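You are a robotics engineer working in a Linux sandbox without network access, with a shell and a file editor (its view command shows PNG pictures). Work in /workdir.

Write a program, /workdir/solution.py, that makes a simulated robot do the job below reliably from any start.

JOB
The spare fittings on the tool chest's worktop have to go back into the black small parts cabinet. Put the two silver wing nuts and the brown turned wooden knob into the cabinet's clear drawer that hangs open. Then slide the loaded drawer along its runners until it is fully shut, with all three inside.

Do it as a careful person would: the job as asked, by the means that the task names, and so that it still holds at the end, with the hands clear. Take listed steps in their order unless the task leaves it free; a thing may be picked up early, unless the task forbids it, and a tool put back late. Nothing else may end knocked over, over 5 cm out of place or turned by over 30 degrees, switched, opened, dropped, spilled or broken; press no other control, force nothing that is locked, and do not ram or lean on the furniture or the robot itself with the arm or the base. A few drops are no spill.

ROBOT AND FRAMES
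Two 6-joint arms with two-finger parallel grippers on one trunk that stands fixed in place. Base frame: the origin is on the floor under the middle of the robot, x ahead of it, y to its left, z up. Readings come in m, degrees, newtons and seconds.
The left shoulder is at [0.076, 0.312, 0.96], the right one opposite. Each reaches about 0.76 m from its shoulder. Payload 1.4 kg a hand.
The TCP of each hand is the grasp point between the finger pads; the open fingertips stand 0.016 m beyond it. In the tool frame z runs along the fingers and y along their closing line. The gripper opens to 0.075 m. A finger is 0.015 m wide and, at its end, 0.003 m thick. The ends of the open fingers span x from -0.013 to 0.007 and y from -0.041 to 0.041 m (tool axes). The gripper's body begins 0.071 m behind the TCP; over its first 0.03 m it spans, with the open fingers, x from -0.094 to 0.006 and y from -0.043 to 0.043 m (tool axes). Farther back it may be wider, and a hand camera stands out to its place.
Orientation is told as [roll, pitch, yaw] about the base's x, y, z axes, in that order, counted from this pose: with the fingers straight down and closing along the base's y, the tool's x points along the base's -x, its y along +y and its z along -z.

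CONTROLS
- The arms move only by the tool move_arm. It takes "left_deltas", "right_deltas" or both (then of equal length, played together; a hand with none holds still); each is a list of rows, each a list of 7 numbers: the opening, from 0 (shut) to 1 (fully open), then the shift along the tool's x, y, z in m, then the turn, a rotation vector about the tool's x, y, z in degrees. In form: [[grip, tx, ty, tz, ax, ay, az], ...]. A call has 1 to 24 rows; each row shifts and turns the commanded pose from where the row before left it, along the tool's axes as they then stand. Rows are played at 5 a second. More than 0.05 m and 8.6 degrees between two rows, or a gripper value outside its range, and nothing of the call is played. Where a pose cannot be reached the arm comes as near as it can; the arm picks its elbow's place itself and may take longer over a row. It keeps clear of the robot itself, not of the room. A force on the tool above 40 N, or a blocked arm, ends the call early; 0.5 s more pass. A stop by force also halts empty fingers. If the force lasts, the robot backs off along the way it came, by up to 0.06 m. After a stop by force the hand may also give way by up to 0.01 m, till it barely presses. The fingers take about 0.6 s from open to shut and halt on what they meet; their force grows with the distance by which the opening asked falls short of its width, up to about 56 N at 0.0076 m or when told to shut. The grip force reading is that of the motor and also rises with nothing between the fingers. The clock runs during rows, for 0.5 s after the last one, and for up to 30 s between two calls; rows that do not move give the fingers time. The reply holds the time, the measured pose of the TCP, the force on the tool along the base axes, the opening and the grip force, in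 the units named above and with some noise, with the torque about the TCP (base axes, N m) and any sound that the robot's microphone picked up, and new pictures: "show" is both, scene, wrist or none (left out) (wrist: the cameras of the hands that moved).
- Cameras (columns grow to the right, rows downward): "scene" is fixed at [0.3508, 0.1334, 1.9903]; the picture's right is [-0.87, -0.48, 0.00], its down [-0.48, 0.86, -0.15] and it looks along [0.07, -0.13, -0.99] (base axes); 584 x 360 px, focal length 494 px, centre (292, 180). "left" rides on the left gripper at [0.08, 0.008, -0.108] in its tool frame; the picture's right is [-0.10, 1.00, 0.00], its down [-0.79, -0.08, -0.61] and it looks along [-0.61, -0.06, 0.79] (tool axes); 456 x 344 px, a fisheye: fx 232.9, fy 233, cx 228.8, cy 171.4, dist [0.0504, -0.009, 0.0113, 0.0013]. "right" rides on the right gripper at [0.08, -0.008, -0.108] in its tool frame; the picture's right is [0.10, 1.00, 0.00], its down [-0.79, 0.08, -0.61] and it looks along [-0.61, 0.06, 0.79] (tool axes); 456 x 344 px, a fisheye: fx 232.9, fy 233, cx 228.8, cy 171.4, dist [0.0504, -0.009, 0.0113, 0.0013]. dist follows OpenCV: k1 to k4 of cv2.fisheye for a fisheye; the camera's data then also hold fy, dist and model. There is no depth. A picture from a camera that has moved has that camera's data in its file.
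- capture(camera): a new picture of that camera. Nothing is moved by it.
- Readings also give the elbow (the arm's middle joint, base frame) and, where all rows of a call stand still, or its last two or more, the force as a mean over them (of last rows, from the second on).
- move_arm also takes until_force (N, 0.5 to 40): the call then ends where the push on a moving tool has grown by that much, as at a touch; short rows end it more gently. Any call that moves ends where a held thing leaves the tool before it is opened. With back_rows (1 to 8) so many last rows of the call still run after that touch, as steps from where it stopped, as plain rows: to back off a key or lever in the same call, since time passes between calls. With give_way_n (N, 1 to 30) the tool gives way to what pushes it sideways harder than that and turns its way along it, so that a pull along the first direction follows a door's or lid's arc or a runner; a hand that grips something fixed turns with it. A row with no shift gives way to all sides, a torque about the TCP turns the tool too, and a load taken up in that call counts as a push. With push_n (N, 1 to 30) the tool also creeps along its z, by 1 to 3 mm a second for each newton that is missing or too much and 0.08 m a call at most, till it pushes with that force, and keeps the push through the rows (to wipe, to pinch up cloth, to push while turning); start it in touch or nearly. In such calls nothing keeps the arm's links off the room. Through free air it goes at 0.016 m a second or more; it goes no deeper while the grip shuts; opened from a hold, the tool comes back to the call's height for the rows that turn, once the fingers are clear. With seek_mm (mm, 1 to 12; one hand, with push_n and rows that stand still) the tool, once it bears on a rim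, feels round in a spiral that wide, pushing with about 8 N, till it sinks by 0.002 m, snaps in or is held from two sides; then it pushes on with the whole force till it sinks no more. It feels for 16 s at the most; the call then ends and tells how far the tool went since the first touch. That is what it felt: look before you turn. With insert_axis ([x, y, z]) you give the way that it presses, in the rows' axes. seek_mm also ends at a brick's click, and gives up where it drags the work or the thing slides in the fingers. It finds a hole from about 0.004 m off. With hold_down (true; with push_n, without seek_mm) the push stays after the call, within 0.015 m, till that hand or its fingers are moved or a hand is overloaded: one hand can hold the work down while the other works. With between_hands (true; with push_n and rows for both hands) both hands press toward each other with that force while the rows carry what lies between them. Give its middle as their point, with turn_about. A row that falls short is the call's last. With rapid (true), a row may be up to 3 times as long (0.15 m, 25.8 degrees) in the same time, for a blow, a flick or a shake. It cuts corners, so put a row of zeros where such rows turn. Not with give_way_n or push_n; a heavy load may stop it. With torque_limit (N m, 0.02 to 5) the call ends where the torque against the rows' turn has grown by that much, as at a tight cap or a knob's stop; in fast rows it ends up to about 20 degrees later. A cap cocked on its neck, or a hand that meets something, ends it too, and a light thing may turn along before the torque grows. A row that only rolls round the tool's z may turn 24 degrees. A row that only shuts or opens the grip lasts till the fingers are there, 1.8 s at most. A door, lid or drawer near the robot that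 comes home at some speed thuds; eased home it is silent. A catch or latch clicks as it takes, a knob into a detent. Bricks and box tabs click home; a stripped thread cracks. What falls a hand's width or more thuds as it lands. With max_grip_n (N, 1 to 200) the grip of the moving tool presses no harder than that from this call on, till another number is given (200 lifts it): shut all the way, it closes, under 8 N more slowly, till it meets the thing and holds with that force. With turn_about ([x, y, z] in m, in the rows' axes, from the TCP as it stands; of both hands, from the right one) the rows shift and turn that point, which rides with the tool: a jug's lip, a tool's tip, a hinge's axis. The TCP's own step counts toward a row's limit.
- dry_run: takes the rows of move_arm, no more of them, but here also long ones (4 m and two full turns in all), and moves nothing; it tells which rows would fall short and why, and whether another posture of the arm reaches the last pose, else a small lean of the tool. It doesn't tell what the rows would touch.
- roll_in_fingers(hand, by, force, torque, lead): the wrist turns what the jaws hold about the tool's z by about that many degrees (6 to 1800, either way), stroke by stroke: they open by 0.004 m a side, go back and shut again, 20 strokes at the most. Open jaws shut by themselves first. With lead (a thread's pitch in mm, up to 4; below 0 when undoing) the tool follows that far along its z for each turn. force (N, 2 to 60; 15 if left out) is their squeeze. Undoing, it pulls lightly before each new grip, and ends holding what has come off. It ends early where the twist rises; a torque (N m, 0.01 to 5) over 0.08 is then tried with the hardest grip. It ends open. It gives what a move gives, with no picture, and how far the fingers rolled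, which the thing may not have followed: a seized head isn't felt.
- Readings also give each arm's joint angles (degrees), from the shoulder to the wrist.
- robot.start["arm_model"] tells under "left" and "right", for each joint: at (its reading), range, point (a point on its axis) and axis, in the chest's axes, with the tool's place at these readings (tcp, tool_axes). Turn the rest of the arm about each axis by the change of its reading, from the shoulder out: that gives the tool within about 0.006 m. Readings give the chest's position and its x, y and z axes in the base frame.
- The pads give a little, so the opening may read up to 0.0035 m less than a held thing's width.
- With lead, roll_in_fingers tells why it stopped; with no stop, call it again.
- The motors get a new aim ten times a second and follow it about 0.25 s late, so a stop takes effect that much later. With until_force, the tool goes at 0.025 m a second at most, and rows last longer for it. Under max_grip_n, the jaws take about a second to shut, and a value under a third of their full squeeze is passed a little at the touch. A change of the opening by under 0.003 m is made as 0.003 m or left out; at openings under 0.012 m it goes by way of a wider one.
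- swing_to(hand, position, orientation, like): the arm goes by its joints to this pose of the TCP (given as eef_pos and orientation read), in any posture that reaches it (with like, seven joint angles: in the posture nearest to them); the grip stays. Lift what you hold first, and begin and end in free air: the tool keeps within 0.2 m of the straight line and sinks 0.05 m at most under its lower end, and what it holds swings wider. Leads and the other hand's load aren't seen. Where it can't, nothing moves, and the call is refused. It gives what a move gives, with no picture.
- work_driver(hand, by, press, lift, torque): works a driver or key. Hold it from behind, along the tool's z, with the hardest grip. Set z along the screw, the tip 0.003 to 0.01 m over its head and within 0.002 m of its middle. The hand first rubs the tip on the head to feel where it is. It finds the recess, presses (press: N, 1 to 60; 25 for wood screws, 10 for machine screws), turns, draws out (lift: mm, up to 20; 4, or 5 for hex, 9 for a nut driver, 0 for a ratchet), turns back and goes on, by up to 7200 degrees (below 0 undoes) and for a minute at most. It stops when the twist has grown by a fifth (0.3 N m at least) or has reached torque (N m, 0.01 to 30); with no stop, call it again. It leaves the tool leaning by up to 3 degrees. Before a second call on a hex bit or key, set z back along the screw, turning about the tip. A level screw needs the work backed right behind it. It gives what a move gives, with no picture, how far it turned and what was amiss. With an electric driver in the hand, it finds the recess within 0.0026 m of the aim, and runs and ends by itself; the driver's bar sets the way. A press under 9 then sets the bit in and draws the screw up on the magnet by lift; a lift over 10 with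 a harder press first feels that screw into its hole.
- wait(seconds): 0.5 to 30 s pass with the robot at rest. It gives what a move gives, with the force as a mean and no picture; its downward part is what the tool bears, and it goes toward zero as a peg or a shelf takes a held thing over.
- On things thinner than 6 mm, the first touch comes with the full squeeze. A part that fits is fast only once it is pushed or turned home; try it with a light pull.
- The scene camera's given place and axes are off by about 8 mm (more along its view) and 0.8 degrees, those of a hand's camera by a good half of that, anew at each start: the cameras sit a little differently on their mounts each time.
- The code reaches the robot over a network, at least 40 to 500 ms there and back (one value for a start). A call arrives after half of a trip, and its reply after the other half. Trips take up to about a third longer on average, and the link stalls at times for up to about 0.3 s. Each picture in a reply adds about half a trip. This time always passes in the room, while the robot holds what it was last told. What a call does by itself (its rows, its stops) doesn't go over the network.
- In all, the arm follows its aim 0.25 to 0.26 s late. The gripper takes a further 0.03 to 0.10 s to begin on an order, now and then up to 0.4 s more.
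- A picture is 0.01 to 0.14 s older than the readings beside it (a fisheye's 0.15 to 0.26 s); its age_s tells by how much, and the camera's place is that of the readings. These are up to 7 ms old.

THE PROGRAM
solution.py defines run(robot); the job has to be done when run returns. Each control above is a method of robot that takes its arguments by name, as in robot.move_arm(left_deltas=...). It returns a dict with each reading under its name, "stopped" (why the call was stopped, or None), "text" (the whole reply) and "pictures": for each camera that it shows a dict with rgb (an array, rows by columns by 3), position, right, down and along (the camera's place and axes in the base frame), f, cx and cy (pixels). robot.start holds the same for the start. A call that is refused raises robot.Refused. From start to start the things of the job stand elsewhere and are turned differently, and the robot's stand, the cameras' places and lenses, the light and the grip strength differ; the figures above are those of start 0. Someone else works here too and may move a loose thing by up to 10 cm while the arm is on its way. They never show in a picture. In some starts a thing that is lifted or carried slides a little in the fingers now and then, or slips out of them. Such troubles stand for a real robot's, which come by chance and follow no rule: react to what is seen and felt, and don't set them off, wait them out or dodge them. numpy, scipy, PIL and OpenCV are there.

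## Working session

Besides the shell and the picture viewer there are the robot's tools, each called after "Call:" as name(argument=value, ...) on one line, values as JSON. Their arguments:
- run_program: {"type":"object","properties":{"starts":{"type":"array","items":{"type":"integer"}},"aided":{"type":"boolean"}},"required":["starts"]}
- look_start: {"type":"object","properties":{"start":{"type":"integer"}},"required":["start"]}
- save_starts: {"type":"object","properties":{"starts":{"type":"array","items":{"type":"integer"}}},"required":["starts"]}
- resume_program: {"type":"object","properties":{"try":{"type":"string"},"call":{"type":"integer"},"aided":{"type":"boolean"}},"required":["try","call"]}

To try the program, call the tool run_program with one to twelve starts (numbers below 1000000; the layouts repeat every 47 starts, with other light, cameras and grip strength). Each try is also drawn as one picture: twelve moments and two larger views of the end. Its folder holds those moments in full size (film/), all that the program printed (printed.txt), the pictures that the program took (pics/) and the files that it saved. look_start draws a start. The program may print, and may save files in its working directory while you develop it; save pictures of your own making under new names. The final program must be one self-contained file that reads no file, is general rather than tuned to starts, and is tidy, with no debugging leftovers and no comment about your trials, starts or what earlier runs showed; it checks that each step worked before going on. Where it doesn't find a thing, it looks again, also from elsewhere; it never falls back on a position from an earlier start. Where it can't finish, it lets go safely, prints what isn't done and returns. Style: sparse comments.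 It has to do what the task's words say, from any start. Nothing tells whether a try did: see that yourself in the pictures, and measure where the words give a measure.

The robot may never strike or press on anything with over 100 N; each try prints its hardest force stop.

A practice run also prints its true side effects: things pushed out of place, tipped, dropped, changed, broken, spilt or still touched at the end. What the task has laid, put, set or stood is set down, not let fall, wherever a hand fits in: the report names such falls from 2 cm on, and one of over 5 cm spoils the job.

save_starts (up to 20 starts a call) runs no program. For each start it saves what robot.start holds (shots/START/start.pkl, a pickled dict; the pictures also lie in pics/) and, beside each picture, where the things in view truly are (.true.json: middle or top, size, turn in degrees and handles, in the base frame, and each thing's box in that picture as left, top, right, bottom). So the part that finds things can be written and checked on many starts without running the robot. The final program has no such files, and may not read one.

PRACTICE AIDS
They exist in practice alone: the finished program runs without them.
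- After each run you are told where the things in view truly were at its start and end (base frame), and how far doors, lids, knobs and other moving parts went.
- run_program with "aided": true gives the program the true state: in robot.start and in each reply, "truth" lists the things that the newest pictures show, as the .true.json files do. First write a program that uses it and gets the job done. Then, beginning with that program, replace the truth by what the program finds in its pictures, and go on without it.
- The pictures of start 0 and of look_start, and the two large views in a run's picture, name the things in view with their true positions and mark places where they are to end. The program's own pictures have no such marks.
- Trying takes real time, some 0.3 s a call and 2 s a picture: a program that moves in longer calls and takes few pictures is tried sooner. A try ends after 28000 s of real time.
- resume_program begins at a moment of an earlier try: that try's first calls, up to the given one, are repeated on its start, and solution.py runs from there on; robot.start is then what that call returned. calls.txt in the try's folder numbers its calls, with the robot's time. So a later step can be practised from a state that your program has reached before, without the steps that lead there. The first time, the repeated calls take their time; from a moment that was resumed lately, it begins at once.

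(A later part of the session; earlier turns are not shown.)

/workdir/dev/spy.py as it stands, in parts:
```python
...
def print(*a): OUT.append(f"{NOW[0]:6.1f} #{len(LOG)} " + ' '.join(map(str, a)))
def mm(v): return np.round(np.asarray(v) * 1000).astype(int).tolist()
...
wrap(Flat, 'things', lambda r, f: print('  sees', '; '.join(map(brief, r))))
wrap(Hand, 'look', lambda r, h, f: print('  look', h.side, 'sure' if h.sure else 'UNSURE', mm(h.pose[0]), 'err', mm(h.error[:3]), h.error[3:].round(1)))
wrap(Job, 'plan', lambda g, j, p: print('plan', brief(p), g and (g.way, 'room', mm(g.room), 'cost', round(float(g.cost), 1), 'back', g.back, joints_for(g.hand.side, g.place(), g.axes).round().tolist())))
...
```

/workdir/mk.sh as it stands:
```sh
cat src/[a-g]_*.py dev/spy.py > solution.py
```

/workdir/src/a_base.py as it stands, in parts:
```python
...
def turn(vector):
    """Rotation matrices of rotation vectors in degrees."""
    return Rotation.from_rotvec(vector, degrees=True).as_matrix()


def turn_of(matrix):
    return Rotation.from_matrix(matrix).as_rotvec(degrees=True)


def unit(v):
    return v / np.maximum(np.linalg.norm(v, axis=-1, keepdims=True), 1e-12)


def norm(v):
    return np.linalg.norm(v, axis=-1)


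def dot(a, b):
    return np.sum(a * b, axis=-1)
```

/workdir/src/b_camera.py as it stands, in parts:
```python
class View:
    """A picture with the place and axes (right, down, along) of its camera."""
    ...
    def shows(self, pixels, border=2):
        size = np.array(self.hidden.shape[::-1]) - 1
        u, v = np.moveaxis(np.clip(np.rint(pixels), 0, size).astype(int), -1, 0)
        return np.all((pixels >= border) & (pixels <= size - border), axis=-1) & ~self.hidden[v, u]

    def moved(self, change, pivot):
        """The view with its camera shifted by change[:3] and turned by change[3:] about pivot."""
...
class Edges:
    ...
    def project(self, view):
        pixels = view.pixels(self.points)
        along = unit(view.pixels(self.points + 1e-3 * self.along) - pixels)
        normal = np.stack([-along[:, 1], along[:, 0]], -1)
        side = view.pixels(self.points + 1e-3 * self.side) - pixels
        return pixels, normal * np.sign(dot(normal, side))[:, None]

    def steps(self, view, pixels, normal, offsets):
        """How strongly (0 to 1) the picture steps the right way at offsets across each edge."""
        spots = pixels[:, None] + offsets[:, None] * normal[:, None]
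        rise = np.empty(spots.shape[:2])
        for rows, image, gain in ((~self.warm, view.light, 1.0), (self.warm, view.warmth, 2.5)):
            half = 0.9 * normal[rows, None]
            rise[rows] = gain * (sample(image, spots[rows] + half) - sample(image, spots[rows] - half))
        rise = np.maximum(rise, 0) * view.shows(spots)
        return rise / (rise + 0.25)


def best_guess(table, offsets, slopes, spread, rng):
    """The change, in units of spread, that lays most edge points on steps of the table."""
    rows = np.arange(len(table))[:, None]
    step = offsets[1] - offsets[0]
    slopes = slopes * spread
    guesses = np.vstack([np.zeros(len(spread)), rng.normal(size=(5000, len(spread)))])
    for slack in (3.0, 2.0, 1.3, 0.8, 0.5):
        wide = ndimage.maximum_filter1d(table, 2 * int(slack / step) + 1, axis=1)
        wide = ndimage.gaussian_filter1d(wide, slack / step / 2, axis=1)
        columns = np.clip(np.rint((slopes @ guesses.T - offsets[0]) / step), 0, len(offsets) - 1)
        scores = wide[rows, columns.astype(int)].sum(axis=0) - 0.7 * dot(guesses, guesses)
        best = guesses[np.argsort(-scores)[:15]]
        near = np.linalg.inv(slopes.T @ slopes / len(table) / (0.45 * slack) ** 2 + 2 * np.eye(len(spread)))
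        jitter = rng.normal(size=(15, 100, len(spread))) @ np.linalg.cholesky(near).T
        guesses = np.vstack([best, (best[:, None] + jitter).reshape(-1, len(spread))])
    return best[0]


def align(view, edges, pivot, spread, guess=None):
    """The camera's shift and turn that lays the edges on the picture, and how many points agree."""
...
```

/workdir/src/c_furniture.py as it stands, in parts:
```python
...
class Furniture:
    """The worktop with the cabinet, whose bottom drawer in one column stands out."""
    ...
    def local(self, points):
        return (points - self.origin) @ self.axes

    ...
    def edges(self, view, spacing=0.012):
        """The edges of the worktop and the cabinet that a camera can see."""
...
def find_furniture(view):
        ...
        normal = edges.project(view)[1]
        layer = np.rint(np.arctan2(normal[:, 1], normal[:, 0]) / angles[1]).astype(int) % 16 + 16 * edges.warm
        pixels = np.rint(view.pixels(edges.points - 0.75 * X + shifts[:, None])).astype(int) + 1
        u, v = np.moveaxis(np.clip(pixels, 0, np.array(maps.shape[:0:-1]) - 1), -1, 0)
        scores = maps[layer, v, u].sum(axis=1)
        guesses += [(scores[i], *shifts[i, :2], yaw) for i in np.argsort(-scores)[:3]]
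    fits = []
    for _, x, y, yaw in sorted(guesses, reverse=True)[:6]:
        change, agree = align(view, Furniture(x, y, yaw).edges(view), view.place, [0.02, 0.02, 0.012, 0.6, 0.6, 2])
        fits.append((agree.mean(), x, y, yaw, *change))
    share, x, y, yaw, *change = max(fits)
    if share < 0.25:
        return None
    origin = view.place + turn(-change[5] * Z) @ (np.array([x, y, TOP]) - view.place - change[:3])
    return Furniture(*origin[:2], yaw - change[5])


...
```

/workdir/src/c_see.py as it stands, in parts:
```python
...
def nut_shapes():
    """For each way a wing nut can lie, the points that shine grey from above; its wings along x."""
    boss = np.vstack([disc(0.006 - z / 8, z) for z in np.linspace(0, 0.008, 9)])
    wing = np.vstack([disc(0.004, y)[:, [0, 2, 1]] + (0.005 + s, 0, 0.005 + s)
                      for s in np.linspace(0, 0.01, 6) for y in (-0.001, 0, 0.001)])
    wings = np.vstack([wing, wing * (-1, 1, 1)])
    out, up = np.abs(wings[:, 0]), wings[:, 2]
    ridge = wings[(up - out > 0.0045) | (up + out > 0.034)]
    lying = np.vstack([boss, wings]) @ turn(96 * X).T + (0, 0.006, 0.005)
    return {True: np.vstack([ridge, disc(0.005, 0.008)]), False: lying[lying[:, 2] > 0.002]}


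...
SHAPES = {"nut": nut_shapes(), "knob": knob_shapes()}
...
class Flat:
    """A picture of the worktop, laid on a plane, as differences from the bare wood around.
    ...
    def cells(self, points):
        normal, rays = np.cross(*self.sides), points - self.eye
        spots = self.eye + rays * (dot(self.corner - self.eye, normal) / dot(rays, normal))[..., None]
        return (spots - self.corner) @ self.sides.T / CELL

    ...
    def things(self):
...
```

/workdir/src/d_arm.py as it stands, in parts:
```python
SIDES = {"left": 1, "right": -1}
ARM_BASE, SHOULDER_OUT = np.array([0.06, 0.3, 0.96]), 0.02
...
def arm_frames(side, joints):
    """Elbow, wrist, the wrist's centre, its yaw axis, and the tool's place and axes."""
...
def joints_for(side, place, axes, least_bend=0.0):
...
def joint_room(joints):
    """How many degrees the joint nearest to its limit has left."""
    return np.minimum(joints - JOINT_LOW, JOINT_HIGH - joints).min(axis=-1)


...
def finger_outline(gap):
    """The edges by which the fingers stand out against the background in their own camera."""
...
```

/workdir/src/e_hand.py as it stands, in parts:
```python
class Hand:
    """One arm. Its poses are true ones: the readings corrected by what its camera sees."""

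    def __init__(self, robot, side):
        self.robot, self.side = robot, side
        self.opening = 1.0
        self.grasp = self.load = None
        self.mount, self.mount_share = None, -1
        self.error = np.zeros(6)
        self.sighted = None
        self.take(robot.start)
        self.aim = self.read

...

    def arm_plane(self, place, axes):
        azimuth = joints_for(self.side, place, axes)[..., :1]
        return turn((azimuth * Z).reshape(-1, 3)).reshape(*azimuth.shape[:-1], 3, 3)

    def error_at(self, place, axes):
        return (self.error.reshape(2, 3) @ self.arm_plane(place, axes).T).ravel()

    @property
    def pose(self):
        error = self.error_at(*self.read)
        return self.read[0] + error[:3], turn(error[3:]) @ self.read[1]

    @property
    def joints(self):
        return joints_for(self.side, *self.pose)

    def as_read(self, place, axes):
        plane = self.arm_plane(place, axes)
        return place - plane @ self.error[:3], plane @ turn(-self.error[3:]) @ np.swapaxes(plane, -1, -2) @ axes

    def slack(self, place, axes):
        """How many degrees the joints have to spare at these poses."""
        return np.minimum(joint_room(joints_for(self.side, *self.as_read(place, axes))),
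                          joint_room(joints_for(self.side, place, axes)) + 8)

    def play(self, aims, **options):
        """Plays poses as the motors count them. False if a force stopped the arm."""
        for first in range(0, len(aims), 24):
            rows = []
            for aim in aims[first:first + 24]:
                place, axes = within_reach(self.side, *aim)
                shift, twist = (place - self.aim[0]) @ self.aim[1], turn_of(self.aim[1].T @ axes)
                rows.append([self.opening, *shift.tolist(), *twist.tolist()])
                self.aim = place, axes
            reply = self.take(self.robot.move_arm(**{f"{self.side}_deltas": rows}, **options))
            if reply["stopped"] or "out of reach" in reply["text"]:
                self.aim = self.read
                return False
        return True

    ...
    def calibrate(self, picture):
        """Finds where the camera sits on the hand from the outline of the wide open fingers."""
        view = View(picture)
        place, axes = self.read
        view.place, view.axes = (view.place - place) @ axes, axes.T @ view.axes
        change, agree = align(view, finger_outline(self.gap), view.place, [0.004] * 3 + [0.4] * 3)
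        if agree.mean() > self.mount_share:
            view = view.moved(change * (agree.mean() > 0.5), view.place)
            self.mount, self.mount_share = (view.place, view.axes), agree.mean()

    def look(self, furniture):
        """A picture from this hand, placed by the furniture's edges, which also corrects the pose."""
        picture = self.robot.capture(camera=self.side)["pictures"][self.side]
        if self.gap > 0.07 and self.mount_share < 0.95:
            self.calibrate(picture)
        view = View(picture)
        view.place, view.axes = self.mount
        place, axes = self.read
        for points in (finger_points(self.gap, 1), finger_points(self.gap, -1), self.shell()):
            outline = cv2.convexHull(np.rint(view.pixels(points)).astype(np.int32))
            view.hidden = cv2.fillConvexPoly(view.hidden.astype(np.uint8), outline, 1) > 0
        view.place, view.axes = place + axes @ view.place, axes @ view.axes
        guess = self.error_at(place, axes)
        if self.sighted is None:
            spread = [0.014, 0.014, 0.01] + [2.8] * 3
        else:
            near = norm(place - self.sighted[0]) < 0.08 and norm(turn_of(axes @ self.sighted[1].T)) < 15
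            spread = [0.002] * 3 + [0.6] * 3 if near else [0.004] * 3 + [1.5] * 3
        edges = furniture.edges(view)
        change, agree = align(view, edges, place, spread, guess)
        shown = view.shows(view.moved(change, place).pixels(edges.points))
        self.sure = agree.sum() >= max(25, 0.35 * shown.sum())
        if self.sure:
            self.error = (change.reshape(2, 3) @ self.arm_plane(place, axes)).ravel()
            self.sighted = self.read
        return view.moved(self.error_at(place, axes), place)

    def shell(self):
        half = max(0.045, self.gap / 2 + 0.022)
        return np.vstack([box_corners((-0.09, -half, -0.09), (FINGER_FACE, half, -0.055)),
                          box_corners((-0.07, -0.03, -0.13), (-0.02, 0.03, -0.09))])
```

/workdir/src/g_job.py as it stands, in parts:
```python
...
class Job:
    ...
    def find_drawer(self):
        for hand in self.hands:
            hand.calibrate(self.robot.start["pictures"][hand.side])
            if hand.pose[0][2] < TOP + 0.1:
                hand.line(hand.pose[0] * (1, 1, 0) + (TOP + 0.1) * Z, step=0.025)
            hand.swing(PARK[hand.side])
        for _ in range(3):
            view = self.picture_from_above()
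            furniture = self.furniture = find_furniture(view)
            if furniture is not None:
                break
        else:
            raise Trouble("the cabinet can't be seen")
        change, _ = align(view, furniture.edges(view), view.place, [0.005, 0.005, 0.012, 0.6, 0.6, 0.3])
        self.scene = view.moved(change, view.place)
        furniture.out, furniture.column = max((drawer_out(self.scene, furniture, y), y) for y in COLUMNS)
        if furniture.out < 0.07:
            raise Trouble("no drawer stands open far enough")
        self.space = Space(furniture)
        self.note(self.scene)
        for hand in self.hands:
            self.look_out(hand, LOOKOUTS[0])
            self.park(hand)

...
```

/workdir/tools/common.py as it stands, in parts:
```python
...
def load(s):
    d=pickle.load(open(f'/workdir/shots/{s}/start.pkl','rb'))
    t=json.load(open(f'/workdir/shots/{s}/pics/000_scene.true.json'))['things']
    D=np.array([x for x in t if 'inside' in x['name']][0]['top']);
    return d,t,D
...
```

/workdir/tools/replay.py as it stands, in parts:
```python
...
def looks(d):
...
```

```bash
cd /workdir; cp -r src src_v1; python3 - <<'EOF'
def sub(f,a,b):
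    s=open(f).read(); assert s.count(a)==1,(f,a,s.count(a)); open(f,'w').write(s.replace(a,b))
s=open('src/b_camera.py').read()
s=s[:s.index('def best_guess')]+'''def best_guess(table, offsets, slopes, start, width):
    """The step from start that lays most edge points on the peaks of the table."""
    rng = np.random.default_rng(0)
    rows, step = np.arange(len(table))[:, None], offsets[1] - offsets[0]
    guesses = np.vstack([np.zeros(6), width * rng.normal(size=(5000, 6))])
    for slack in (3.0, 2.0, 1.3, 0.8, 0.5):
        wide = ndimage.maximum_filter1d(table, 2 * int(slack / step) + 1, axis=1)
        wide = ndimage.gaussian_filter1d(wide, slack / step / 2, axis=1)
        columns = np.clip(np.rint((slopes @ guesses.T - offsets[0]) / step), 0, len(offsets) - 1)
        scores = wide[rows, columns.astype(int)].sum(axis=0) - 0.5 * norm(start + guesses) ** 2
        best = guesses[np.argsort(-scores)[:15]]
        near = np.linalg.inv(slopes.T @ slopes / len(table) / (0.45 * slack) ** 2 + 2 * np.eye(6) / width)
        jitter = rng.normal(size=(15, 100, 6)) @ np.linalg.cholesky(near).T
        guesses = np.vstack([best, (best[:, None] + jitter).reshape(-1, 6)])
    return best[0]


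class Fit:
    """The shift and turn of a camera about a pivot that lays known edges on its picture.

    It is sought as guess + spread @ error, where the error is of the order of one.
    """

    def __init__(self, view, edges, pivot, spread, guess=0.0):
        self.edges = edges
        self.view_for = lambda error: view.moved(guess + spread @ error, pivot)
        errors = [self.refine(self.search(self.search(np.zeros(6), width), 1.0)) for width in (1.0, 2.0, 3.0)]
        self.error = max(errors, key=lambda error: self.support(error).sum() - 0.4 * error @ error)
        self.change, self.view = guess + spread @ self.error, self.view_for(self.error)
        support = self.support(self.error)
        self.agreeing = np.sum(support > 0.3)
        self.share = self.agreeing / max(1, self.view.shows(self.view.pixels(edges.points)).sum())
        slopes = self.slopes(self.error) * support[:, None]
        self.doubt = np.linalg.inv(slopes.T @ slopes + np.eye(6))

    def table(self, error, offsets):
        return self.edges.steps(self.view_for(error), offsets)

    def support(self, error):
        return self.table(error, np.linspace(-0.8, 0.8, 9)).max(axis=1)

    def slopes(self, error):
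        pixels, normal = self.edges.project(self.view_for(error))
        return np.column_stack([dot(self.view_for(error + step).pixels(self.edges.points) - pixels, normal)
                                for step in 1e-3 * np.eye(6)]) / 1e-3

    def search(self, error, width):
        offsets = np.arange(-45, 45.1, 0.5)
        table = self.table(error, offsets)
        shown = table.any(axis=1)
        if shown.sum() < 10:
            return error
        return error + best_guess(table[shown], offsets, self.slopes(error)[shown], error, width)

    def refine(self, error):
        for reach in (3.0, 2.0, 2.0):
            offsets = np.arange(-reach, reach + 0.01, 0.2)
            table, slopes, step = self.table(error, offsets), self.slopes(error), np.zeros(6)
            peak = offsets[table.argmax(axis=1)]
            strength = table.max(axis=1) * (np.abs(peak) < reach - 0.1)
            for _ in range(6):
                weight = strength**2 / (1 + ((peak - slopes @ step) / (0.3 * reach)) ** 2) ** 2
                step = np.linalg.solve(slopes.T @ (weight[:, None] * slopes) + np.eye(6),
                                       slopes.T @ (weight * peak) - error)
            error = error + step
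        return error


'''
s=s.replace('''    def steps(self, view, pixels, normal, offsets):
        """How strongly (0 to 1) the picture steps the right way at offsets across each edge."""
''','''    def steps(self, view, offsets):
        """How strongly (0 to 1) the picture steps the right way at offsets across each edge."""
        pixels, normal = self.project(view)
''')
open('src/b_camera.py','w').write(s)
sub('src/c_furniture.py','''        change, agree = align(view, Furniture(x, y, yaw).edges(view), view.place, [0.02, 0.02, 0.012, 0.6, 0.6, 2])
        fits.append((agree.mean(), x, y, yaw, *change))
''','''        edges = Furniture(x, y, yaw).edges(view)
        fit = Fit(view, edges, view.place, np.diag([0.02, 0.02, 0.008, 0.5, 0.5, 2]))
        fits.append((fit.agreeing / len(edges.points), x, y, yaw, *fit.change))
''')
sub('src/g_job.py','''        change, _ = align(view, furniture.edges(view), view.place, [0.005, 0.005, 0.012, 0.6, 0.6, 0.3])
        self.scene = view.moved(change, view.place)
''','''        self.scene = Fit(view, furniture.edges(view), view.place, np.diag([0.005, 0.005, 0.008, 0.5, 0.5, 0.3])).view
''')
sub('src/e_hand.py','''class Hand:
''','''class Misreading:
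    """How far the tool lies from its reading, learnt from one look after another by a Kalman filter."""

    # The furniture's x, y and yaw; the arm's azimuth and its three wrist joints; what is left over.
    LASTING = (0.012, 0.012, 1.0, 0.7, 2.0, 2.0, 2.0)
    PASSING = (0.0025,) * 3 + (0.5,) * 3

    def __init__(self, side):
        self.side, self.joints = side, np.zeros(6)
        self.amounts, self.doubt = np.zeros(13), np.diag(self.LASTING + self.PASSING) ** 2

    def effects(self, place, axes):
        """The tool's shift and turn for a unit of each cause."""
        _, wrist, centre, back, place, _ = arm_frames(self.side, joints_for(self.side, place, axes))
        hinges = ((Z, 0.75 * X), (Z, ARM_BASE * (1, SIDES[self.side], 1)),
                  (unit(np.cross(back, centre - wrist)), wrist), (back, centre), (axes[..., 2], centre))
        turns = [np.concatenate(np.broadcast_arrays(np.radians(np.cross(axis, place - point)), axis), -1)
                 for axis, point in hinges]
        return np.stack(np.broadcast_arrays(*np.eye(6)[:2], *turns, *np.eye(6)), -1)

    def true(self, place, axes):
        change = self.effects(place, axes) @ self.amounts
        return place + change[..., :3], turn(change[..., 3:]) @ axes

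    def as_read(self, place, axes):
        read = place, axes
        for _ in range(2):
            change = self.effects(*read) @ self.amounts
            read = place - change[..., :3], turn(-change[..., 3:]) @ axes
        return read

    def learn(self, view, furniture, place, axes):
        """Corrects the estimate by the furniture's edges in a view, and gives the view as corrected."""
        joints, effects = joints_for(self.side, place, axes), self.effects(place, axes)
        kept = np.repeat([1, np.exp(-(norm(joints - self.joints) + 3) / 70)], (7, 6))
        self.joints, self.amounts = joints, kept * self.amounts
        self.doubt = np.outer(kept, kept) * self.doubt + np.diag((1 - kept**2) * np.square(self.LASTING + self.PASSING))
        spread, guess = np.linalg.cholesky(effects @ self.doubt @ effects.T), effects @ self.amounts
        fit = Fit(view, furniture.edges(view.moved(guess, place)), place, spread, guess)
        self.fit = fit
        if fit.agreeing >= 25 and fit.share > 0.4:
            gain = self.doubt @ np.linalg.solve(spread, effects).T
            self.amounts = self.amounts + gain @ fit.error
            self.doubt = self.doubt - gain @ (np.eye(6) - fit.doubt) @ gain.T
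        return view.moved(effects @ self.amounts, place)


class Hand:
''')
s=open('src/e_hand.py').read()
a,b=s.index('    def arm_plane'),s.index('    def play(')
s=s[:a]+'''    @property
    def pose(self):
        return self.misreading.true(*self.read)

    @property
    def joints(self):
        return joints_for(self.side, *self.pose)

    def slack(self, place, axes):
        """How many degrees the joints have to spare at these poses."""
        return np.minimum(joint_room(joints_for(self.side, *self.misreading.as_read(place, axes))),
                          joint_room(joints_for(self.side, place, axes)) + 8)

'''+s[b:]
s=s.replace('''        self.error = np.zeros(6)
        self.sighted = None
''','''        self.misreading = Misreading(side)
''').replace('self.as_read(','self.misreading.as_read(')
a,b=s.index('        change, agree = align(view, finger'),s.index('    def look(')
s=s[:a]+'''        fit = Fit(view, finger_outline(self.gap), view.place, np.diag([0.003] * 3 + [0.3] * 3))
        if fit.share > self.mount_share:
            view = fit.view if fit.share > 0.5 else view
            self.mount, self.mount_share = (view.place, view.axes), fit.share

'''+s[b:]
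a,b=s.index('        guess = self.error_at'),s.index('    def shell(')
s=s[:a]+'''        return self.misreading.learn(view, furniture, place, axes)

'''+s[b:]
open('src/e_hand.py','w').write(s)
sub('dev/spy.py',"""'sure' if h.sure else 'UNSURE', mm(h.pose[0]), 'err', mm(h.error[:3]), h.error[3:].round(1)))""",
"""h.misreading.fit.agreeing, f'{h.misreading.fit.share:.2f} u{norm(h.misreading.fit.error):.1f}', mm(h.pose[0]), 'err', mm(h.pose[0] - h.read[0]), turn_of(h.pose[1] @ h.read[1].T).round(1)))""")
EOF
cat > tools/t_look.py <<'EOF'
import sys,time;sys.path.insert(0,'/workdir/tools')
from replay import *
D={(r['run'],r['call']):r for f in glob.glob('v/err?.pkl') for r in pickle.load(open(f,'rb'))}
U=[];t=time.time()
for d in sys.argv[1:]:
    for i,h,v,f in looks(d):
        fit=h.misreading.fit;r=D.get((d,i));s=fit.support(fit.error).sum();U.append((norm(fit.error),fit.share))
        df=(fit.change-r['change'])*([1000]*3+[1]*3) if r else np.zeros(6)
        if norm(df[:3])>5 or fit.share<0.55 or norm(fit.error)>4.5: print(d[-7:],i,h.side,np.round(f.local(h.pose[0])*1000),'s',round(s),fit.agreeing,round(fit.share,2),'u',round(norm(fit.error),1),'thorough',r and np.round(r['q']),df.round(1))
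    print(d,'mount',h.mount_share)
print(np.percentile(U,[5,50,90,100],axis=0),(time.time()-t)/len(U))
EOF
export OMP_NUM_THREADS=1; python3 tools/t_look.py runs/011_start{11,42,35,8} > v/o1.txt & python3 tools/t_look.py runs/011_start{43,29} runs/010_start{6,17} > v/o2.txt; wait; cat v/o1.txt v/o2.txt
```

```text
start11 16 right [-317. -232.   56.] s 62 97 0.75 u 0.5 thorough [ 62.  94. 128.] [-2.7  0.4 -4.3  0.4 -0.5 -0.3]
start11 83 right [ -57. -118.  189.] s 96 128 0.62 u 2.4 thorough [105. 136. 210.] [ 0.8  0.3 -5.1  0.8 -0.7  0.1]
runs/011_start11 mount 1.0
runs/011_start42 mount 1.0
start35 7 left [-332.  128.  208.] s 149 225 0.94 u 3.9 thorough [150. 225. 240.] [ 3.8  1.8 -3.1 -0.3 -0.1 -0.3]
runs/011_start35 mount 1.0
runs/011_start8 mount 0.9919354838709677
[[0.5056 0.6344]
 [1.2056 0.8483]
 [2.3176 0.9441]
 [3.8754 1.036 ]] 0.26871662139892577
start43 35 left [-220.  -49.   71.] s 62 77 0.59 u 1.1 thorough [ 67.  98. 130.] [-6.1  0.5 -1.2 -0.9 -1.3 -1.2]
start43 38 left [-224.  -57.   52.] s 46 53 0.51 u 0.5 thorough [ 54.  74. 111.] [-4.7  0.4 -2.6 -0.7 -1.5 -0.9]
start43 85 left [-37. -95. 119.] s 64 93 0.74 u 1.7 thorough [ 71. 109. 129.] [-2.   1.2  5.2 -0.2  0.5 -0.2]
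runs/011_start43 mount 0.9919354838709677
start29 13 right [-255. -154.  132.] s 70 108 0.87 u 0.7 thorough [ 72. 110. 127.] [ 0.5 -2.9 -4.7  0.2 -0.9  0.5]
start29 16 right [-238. -143.   74.] s 49 76 0.85 u 0.7 thorough [48. 73. 89.] [ 1.8 -3.5 -4.7  0.1 -1.   0.7]
start29 147 right [-347. -173.   89.] s 118 176 0.97 u 1.9 thorough [120. 181. 181.] [ 1.6 -4.7 -4.6  0.1 -0.7  0.6]
start29 149 right [-346. -173.   44.] s 96 145 0.97 u 0.6 thorough [100. 151. 148.] [ 2.1 -4.1 -3.1  0.  -0.5  0.6]
start29 158 right [-349. -177.   78.] s 105 156 0.96 u 1.1 thorough [106. 160. 165.] [ 1.7 -4.3 -3.8  0.1 -0.6  0.6]
start29 166 right [-351. -175.   90.] s 121 178 0.96 u 1.2 thorough [123. 185. 184.] [ 2.3 -4.3 -3.9  0.1 -0.5  0.6]
start29 168 right [-354. -177.   42.] s 106 159 1.0 u 1.5 thorough [106. 159. 159.] [ 0.8 -5.1 -4.   0.  -0.6  0.5]
start29 177 right [-356. -180.   82.] s 121 182 0.99 u 1.7 thorough [122. 181. 184.] [ 1.5 -4.9 -4.6  0.2 -0.6  0.6]
start29 185 right [-361. -182.   74.] s 113 171 1.01 u 1.5 thorough [114. 172. 171.] [ 0.7 -4.6 -4.3  0.3 -0.4  0.5]
start29 197 right [-366. -185.   67.] s 115 174 1.0 u 0.4 thorough [116. 175. 172.] [ 0.2 -4.6 -4.5  0.2 -0.5  0.5]
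start29 205 right [-372. -195.  103.] s 35 64 0.74 u 0.5 thorough [36. 65. 86.] [-0.2 -3.5 -5.6  0.7 -0.4  0.2]
start29 208 right [-367. -189.   40.] s 35 63 0.72 u 1.1 thorough [37. 66. 88.] [ 0.4 -3.1 -5.4  0.5 -0.4  0.2]
start29 217 right [-375. -191.   97.] s 37 66 0.75 u 1.1 thorough [38. 67. 88.] [-0.2 -2.5 -5.8  0.4 -0.5  0.2]
start29 225 right [-371. -196.   87.] s 35 65 0.75 u 0.5 thorough [36. 66. 87.] [ 0.2 -2.8 -5.7  0.6 -0.4  0.1]
start29 228 right [-365. -191.   40.] s 35 64 0.74 u 1.0 thorough [36. 65. 87.] [ 0.3 -3.2 -5.6  0.6 -0.5  0.3]
start29 237 right [-371. -193.   79.] s 36 65 0.75 u 0.6 thorough [37. 67. 88.] [ 0.6 -3.  -5.5  0.4 -0.2  0.1]
start29 248 right [-365. -199.   46.] s 37 57 0.59 u 0.4 thorough [ 42.  70. 105.] [-0.6 -1.1 -4.9  0.3  0.1  0.2]
start29 265 right [-359. -215.   61.] s 25 44 1.0 u 1.8 thorough [25. 44. 44.] [-2.  -4.2 -5.   0.1 -0.5  0.5]
start29 268 right [-366. -204.   44.] s 24 42 1.0 u 0.7 thorough [24. 42. 42.] [-1.7 -4.1 -4.9  0.  -0.5  0.5]
runs/011_start29 mount 1.0
_start6 33 left [-298.  -86.   47.] s 63 86 1.0 u 0.7 thorough [63. 87. 88.] [ 2.  -4.3 -2.8  0.  -0.5  0.6]
_start6 59 right [-159. -109.   54.] s 76 85 0.46 u 1.3 thorough [ 80.  90. 183.] [-0.2 -0.5  3.4 -0.6  0.3 -0. ]
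runs/010_start6 mount 1.0
start17 12 left [-273.  -83.   94.] s 94 123 0.94 u 1.9 thorough [ 99. 133. 133.] [ 1.9 -4.6 -2.8  0.1 -0.5  0.9]
runs/010_start17 mount 1.0
[[0.3869 0.6279]
 [1.0599 0.8678]
 [1.922  0.9932]
 [4.2051 1.0106]] 0.2381355453939999
```

```bash
cd /workdir; python3 - <<'EOF'
import pickle,numpy as np,cv2,sys
sys.path.insert(0,'tools')
from replay import *
V=pickle.load(open('runs/011_start29/views.pkl','rb'))
ims=[]
for w in V:
    if w['call']<60: continue
    v=object.__new__(View);v.__dict__.update(w['view'])
    t=[x for x in w['truth'] if x['name']=='wing nut' and x['middle'][0]<0.5]
    if not t: continue
    t=t[0];b=t['box'];c=((b[0]+b[2])//2,(b[1]+b[3])//2);h=16 if v.dist is None else 48
    im=cv2.getRectSubPix(v.rgb[...,::-1].copy(),(2*h,2*h),(float(c[0]),float(c[1])));im=cv2.resize(im,(192,192),interpolation=cv2.INTER_CUBIC)
    cv2.putText(im,str(w['call']),(3,14),0,0.5,(0,0,255),1);ims.append(im)
    if v.dist is None: print(w['call'],{k:t[k] for k in t if k not in('name','box')})
ims=ims[:32]
while len(ims)%8: ims.append(ims[0]*0)
cv2.imwrite('v/a.png',np.vstack([np.hstack(ims[i:i+8]) for i in range(0,len(ims),8)]))
EOF
grep "sees other" runs/011_start29/out.txt | sed 's/other[^;]*;//; s/knob[^;]*;//' | cut -c1-140 | tail -12
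```

```text
 132.5 #69   sees   nut [604, -38] 174 s0.87; nut(lying) [444, -42] 300 s0.86
 170.4 #89   sees   nut [604, -38] 174 s0.88; nut(lying) [436, -44] 300 s0.83
 203.8 #108   sees   nut [604, -38] 174 s0.88; nut(lying) [438, -44] 300 s0.95; nut [782, -94] 174 s0.86
 240.0 #127   sees   nut(lying) [435, -48] 330 s0.95; nut [604, -38] 174 s0.87; nut [783, -94] 174 s0.84
 274.5 #145   sees   nut [604, -38] 174 s0.87; nut(lying) [432, -55] 345 s0.84
 305.2 #164   sees   nut [604, -38] 174 s0.88; nut(lying) [428, -57] 345 s0.82
 335.5 #183   sees   nut [604, -38] 174 s0.88; nut(lying) [416, -63] 345 s0.79
 365.6 #203   sees   nut [604, -38] 174 s0.87; nut(lying) [410, -65] 30 s0.83
 397.6 #223   sees   nut [604, -38] 174 s0.87; nut(lying) [412, -66] 30 s0.84
 428.1 #243   sees   nut [604, -38] 174 s0.86; nut(lying) [411, -71] 60 s0.81
 460.5 #263   sees   nut [604, -38] 174 s0.86; nut(lying) [408, -79] 105 s0.94; nut [784, -94] 174 s0.87
 485.4 #278   sees   nut [604, -38] 174 s0.87; nut [398, -70] 96 s0.92; nut [783, -94] 174 s0.83Traceback (most recent call last):
  File "<stdin>", line 9, in <module>
KeyError: 'middle'
```

View /workdir/v/a.png

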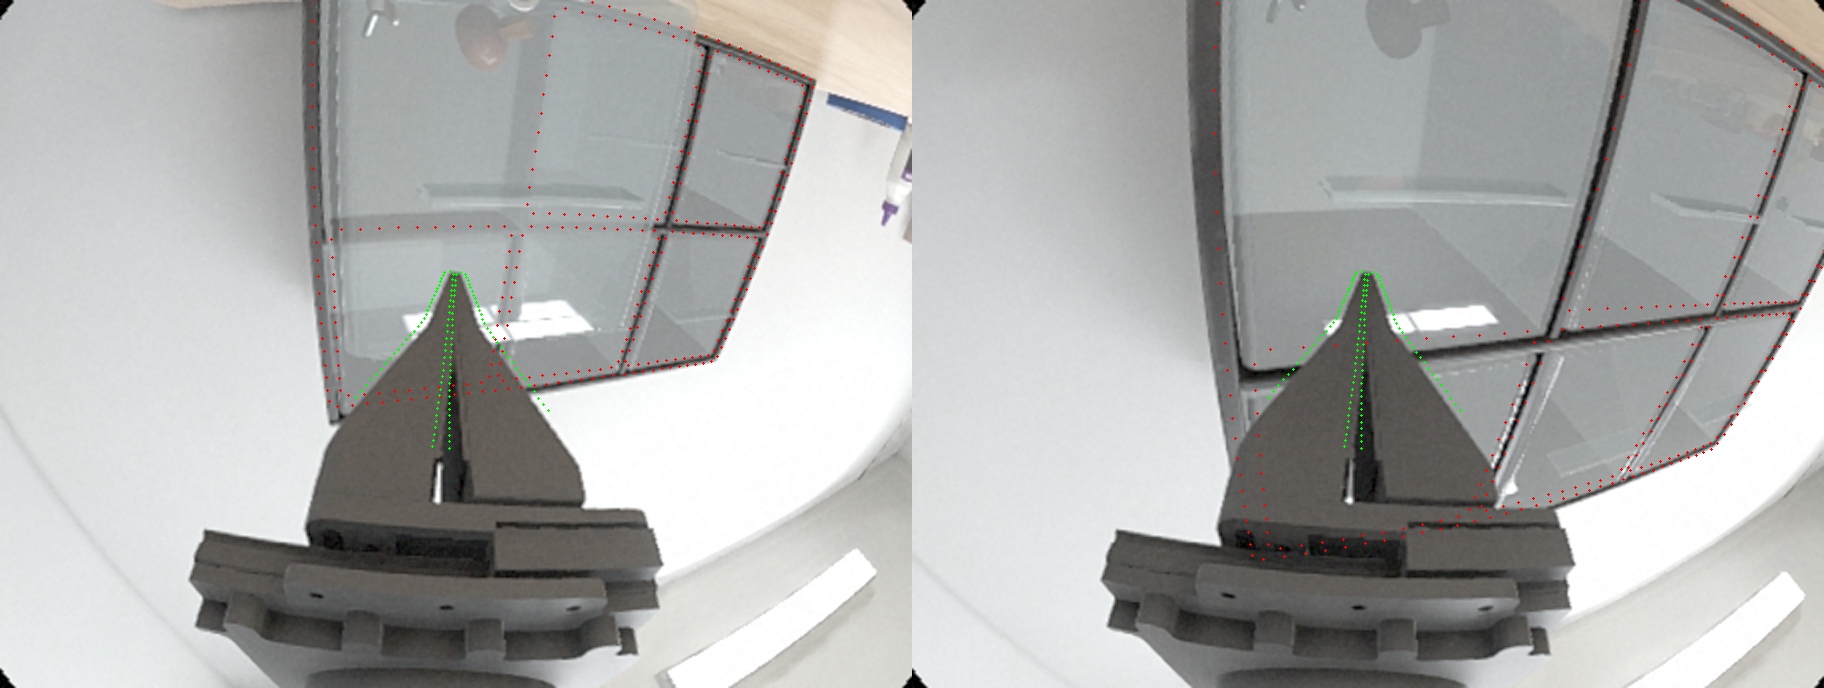

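```bash
cd /workdir; cat > tools/crops.py <<'EOF'
import pickle,numpy as np,cv2,sys
sys.path.insert(0,'tools')
from replay import *
V=pickle.load(open(sys.argv[1]+'/views.pkl','rb'))
ims=[]
for w in V:
    if w['call']<int(sys.argv[2]): continue
    v=object.__new__(View);v.__dict__.update(w['view'])
    t=[x for x in w['truth'] if x['name']=='wing nut' and (x.get('middle') or x.get('top'))[0]<0.5]
    if not t: continue
    t=t[0];c=v.pixels(w['near']+0.008*Z) if w['near'] is not None else v.pixels(np.array(t.get('middle') or t.get('top'))+[0.003,0.005,0]);h=16 if v.dist is None else 48
    im=cv2.getRectSubPix(v.rgb[...,::-1].copy(),(2*h,2*h),(float(c[0]),float(c[1])));im=cv2.resize(im,(192,192),interpolation=cv2.INTER_CUBIC)
    cv2.putText(im,str(w['call']),(3,14),0,0.5,(0,0,255),1);ims.append(im)
    if v.dist is None: print(w['call'],{k:t[k] for k in t if k not in('name','box')})
ims=ims[:32]
while len(ims)%8: ims.append(ims[0]*0)
cv2.imwrite('v/a.png',np.vstack([np.hstack(ims[i:i+8]) for i in range(0,len(ims),8)]))
EOF
python3 tools/crops.py runs/011_start29 60
```

```text
Traceback (most recent call last):
  File "/workdir/tools/crops.py", line 9, in <module>
    t=[x for x in w['truth'] if x['name']=='wing nut' and (x.get('middle') or x.get('top'))[0]<0.5]
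                                                          ~~~~~~~~~~~~~~~~~~~~~~~~~~~~~~~~~^^^
TypeError: 'NoneType' object is not subscriptable
```

View /workdir/v/a.png

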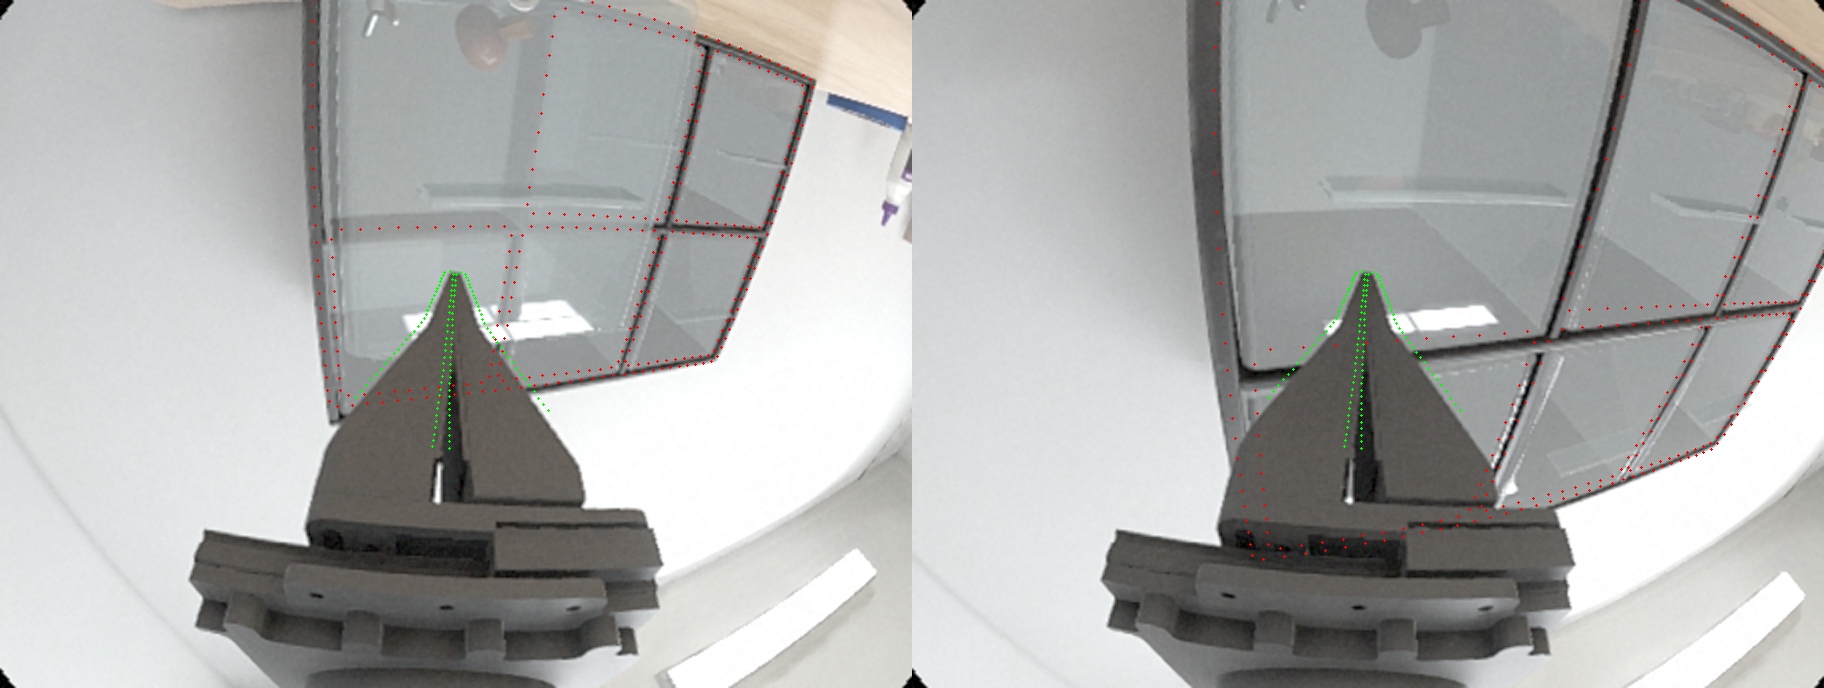

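```bash
cd /workdir; python3 -c "
import pickle
V=pickle.load(open('runs/011_start29/views.pkl','rb'))
print([x for x in V[12]['truth'] if 'nut' in x['name']][:1])"; sed -i "s/(x.get('middle') or x.get('top'))/[q for q in x.values() if isinstance(q,list) and len(q)==3][0]/; s/t.get('middle') or t.get('top')/[q for q in t.values() if isinstance(q,list) and len(q)==3][0]/" tools/crops.py;  python3 tools/crops.py runs/011_start29 60 | cut -c1-150 | head -5
```

```text
[{'name': 'wing nut', 'centre': [0.601, -0.043, 0.88], 'size': [0.038, 0.012, 0.019], 'yaw': -5.0, 'tilt': 0, 'foot_top_z': [0.87, 0.889]}]
69 {'centre': [0.438, -0.047, 0.875], 'size': [0.038, 0.012, 0.019], 'yaw': -53.0, 'tilt': 114, 'foot_top_z': [0.866, 0.885]}
89 {'centre': [0.43, -0.049, 0.875], 'size': [0.038, 0.012, 0.019], 'yaw': -55.0, 'tilt': 114, 'foot_top_z': [0.866, 0.885]}
108 {'centre': [0.432, -0.051, 0.876], 'size': [0.038, 0.012, 0.019], 'yaw': -58.0, 'tilt': 90, 'foot_top_z': [0.87, 0.882]}
127 {'centre': [0.431, -0.056, 0.876], 'size': [0.038, 0.012, 0.019], 'yaw': -34.0, 'tilt': 90, 'foot_top_z': [0.87, 0.882]}
145 {'centre': [0.43, -0.063, 0.875], 'size': [0.038, 0.012, 0.019], 'yaw': -18.0, 'tilt': 114, 'foot_top_z': [0.866, 0.885]}
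```

View /workdir/v/a.png

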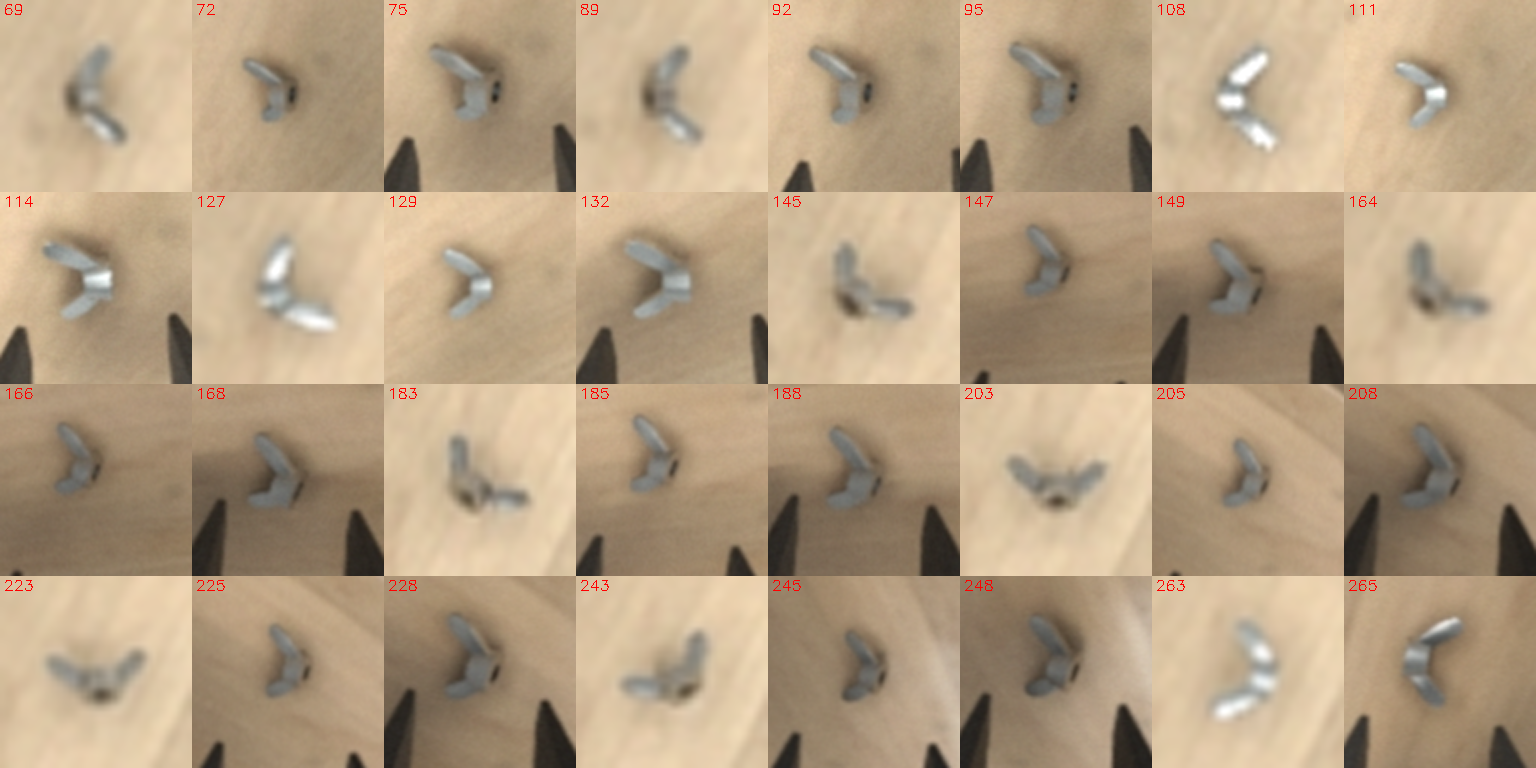

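```bash
cd /workdir; cat > tools/flats.py <<'EOF'
import sys;sys.path.insert(0,'/workdir/tools')
from replay import *
def load_view(w):
    v=View(dict(rgb=w['view']['rgb'],position=[0,0,0],right=X,down=Y,along=Z,f=1,cx=0,cy=0));v.__dict__.update(w['view'])
    f=object.__new__(Furniture);f.__dict__.update(w['furniture']);return v,f
def brief(p): return f"{p.kind}{'' if p.upright else '(lying)'} {np.round(p.place[:2]*1000).astype(int)} {p.heading % 360:.0f} s{p.score:.2f}"
if __name__=='__main__':
    V=pickle.load(open(sys.argv[1]+'/views.pkl','rb'));rows=[]
    for w in V:
        if str(w['call']) not in sys.argv[2:]: continue
        v,f=load_view(w);fl=Flat(v,f,w['near']);T=fl.things();print(w['call'],[brief(t) for t in T])
        a=np.clip(np.exp(fl.logs)-12,0,255)[...,::-1].astype(np.uint8);b=cv2.cvtColor(np.clip(128+fl.cool*400,0,255).astype(np.uint8)*fl.seen,cv2.COLOR_GRAY2BGR)
        for t in T:
            if t.kind=='other': continue
            for q in fl.cells(f.local(t.place)+SHAPES[t.kind][t.upright][::9]@turn((t.heading-f.yaw)*Z).T): b[int(np.clip(q[0],0,len(b)-1)),int(np.clip(q[1],0,b.shape[1]-1)),2]=255
        im=np.vstack([a,b]);rows.append(cv2.resize(im,None,fx=340/im.shape[1],fy=340/im.shape[1],interpolation=cv2.INTER_NEAREST)[:680])
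    H=max(r.shape[0] for r in rows)
    cv2.imwrite('v/a.png',np.hstack([cv2.copyMakeBorder(r,0,H-r.shape[0],0,0,0) for r in rows]))
EOF
python3 tools/flats.py runs/011_start42 64 68 71 84
python3 - <<'EOF'
import sys;sys.path.insert(0,'/workdir/tools')
from replay import *
P=np.array([pickle.load(open(f'shots/{s}/start.pkl','rb'))['pictures']['scene']['position'] for s in range(60)]);print(P.min(0),P.max(0))
EOF
```

```text
64 ['nut [633  35] 120 s0.91']
68 ['nut [628  52] 108 s0.76']
71 ['nut [636  36] 108 s0.87']
84 ['nut(lying) [639  26] 150 s0.78']
[ 0.0885 -0.258   1.8725] [0.5228 0.3568 2.3274]
```

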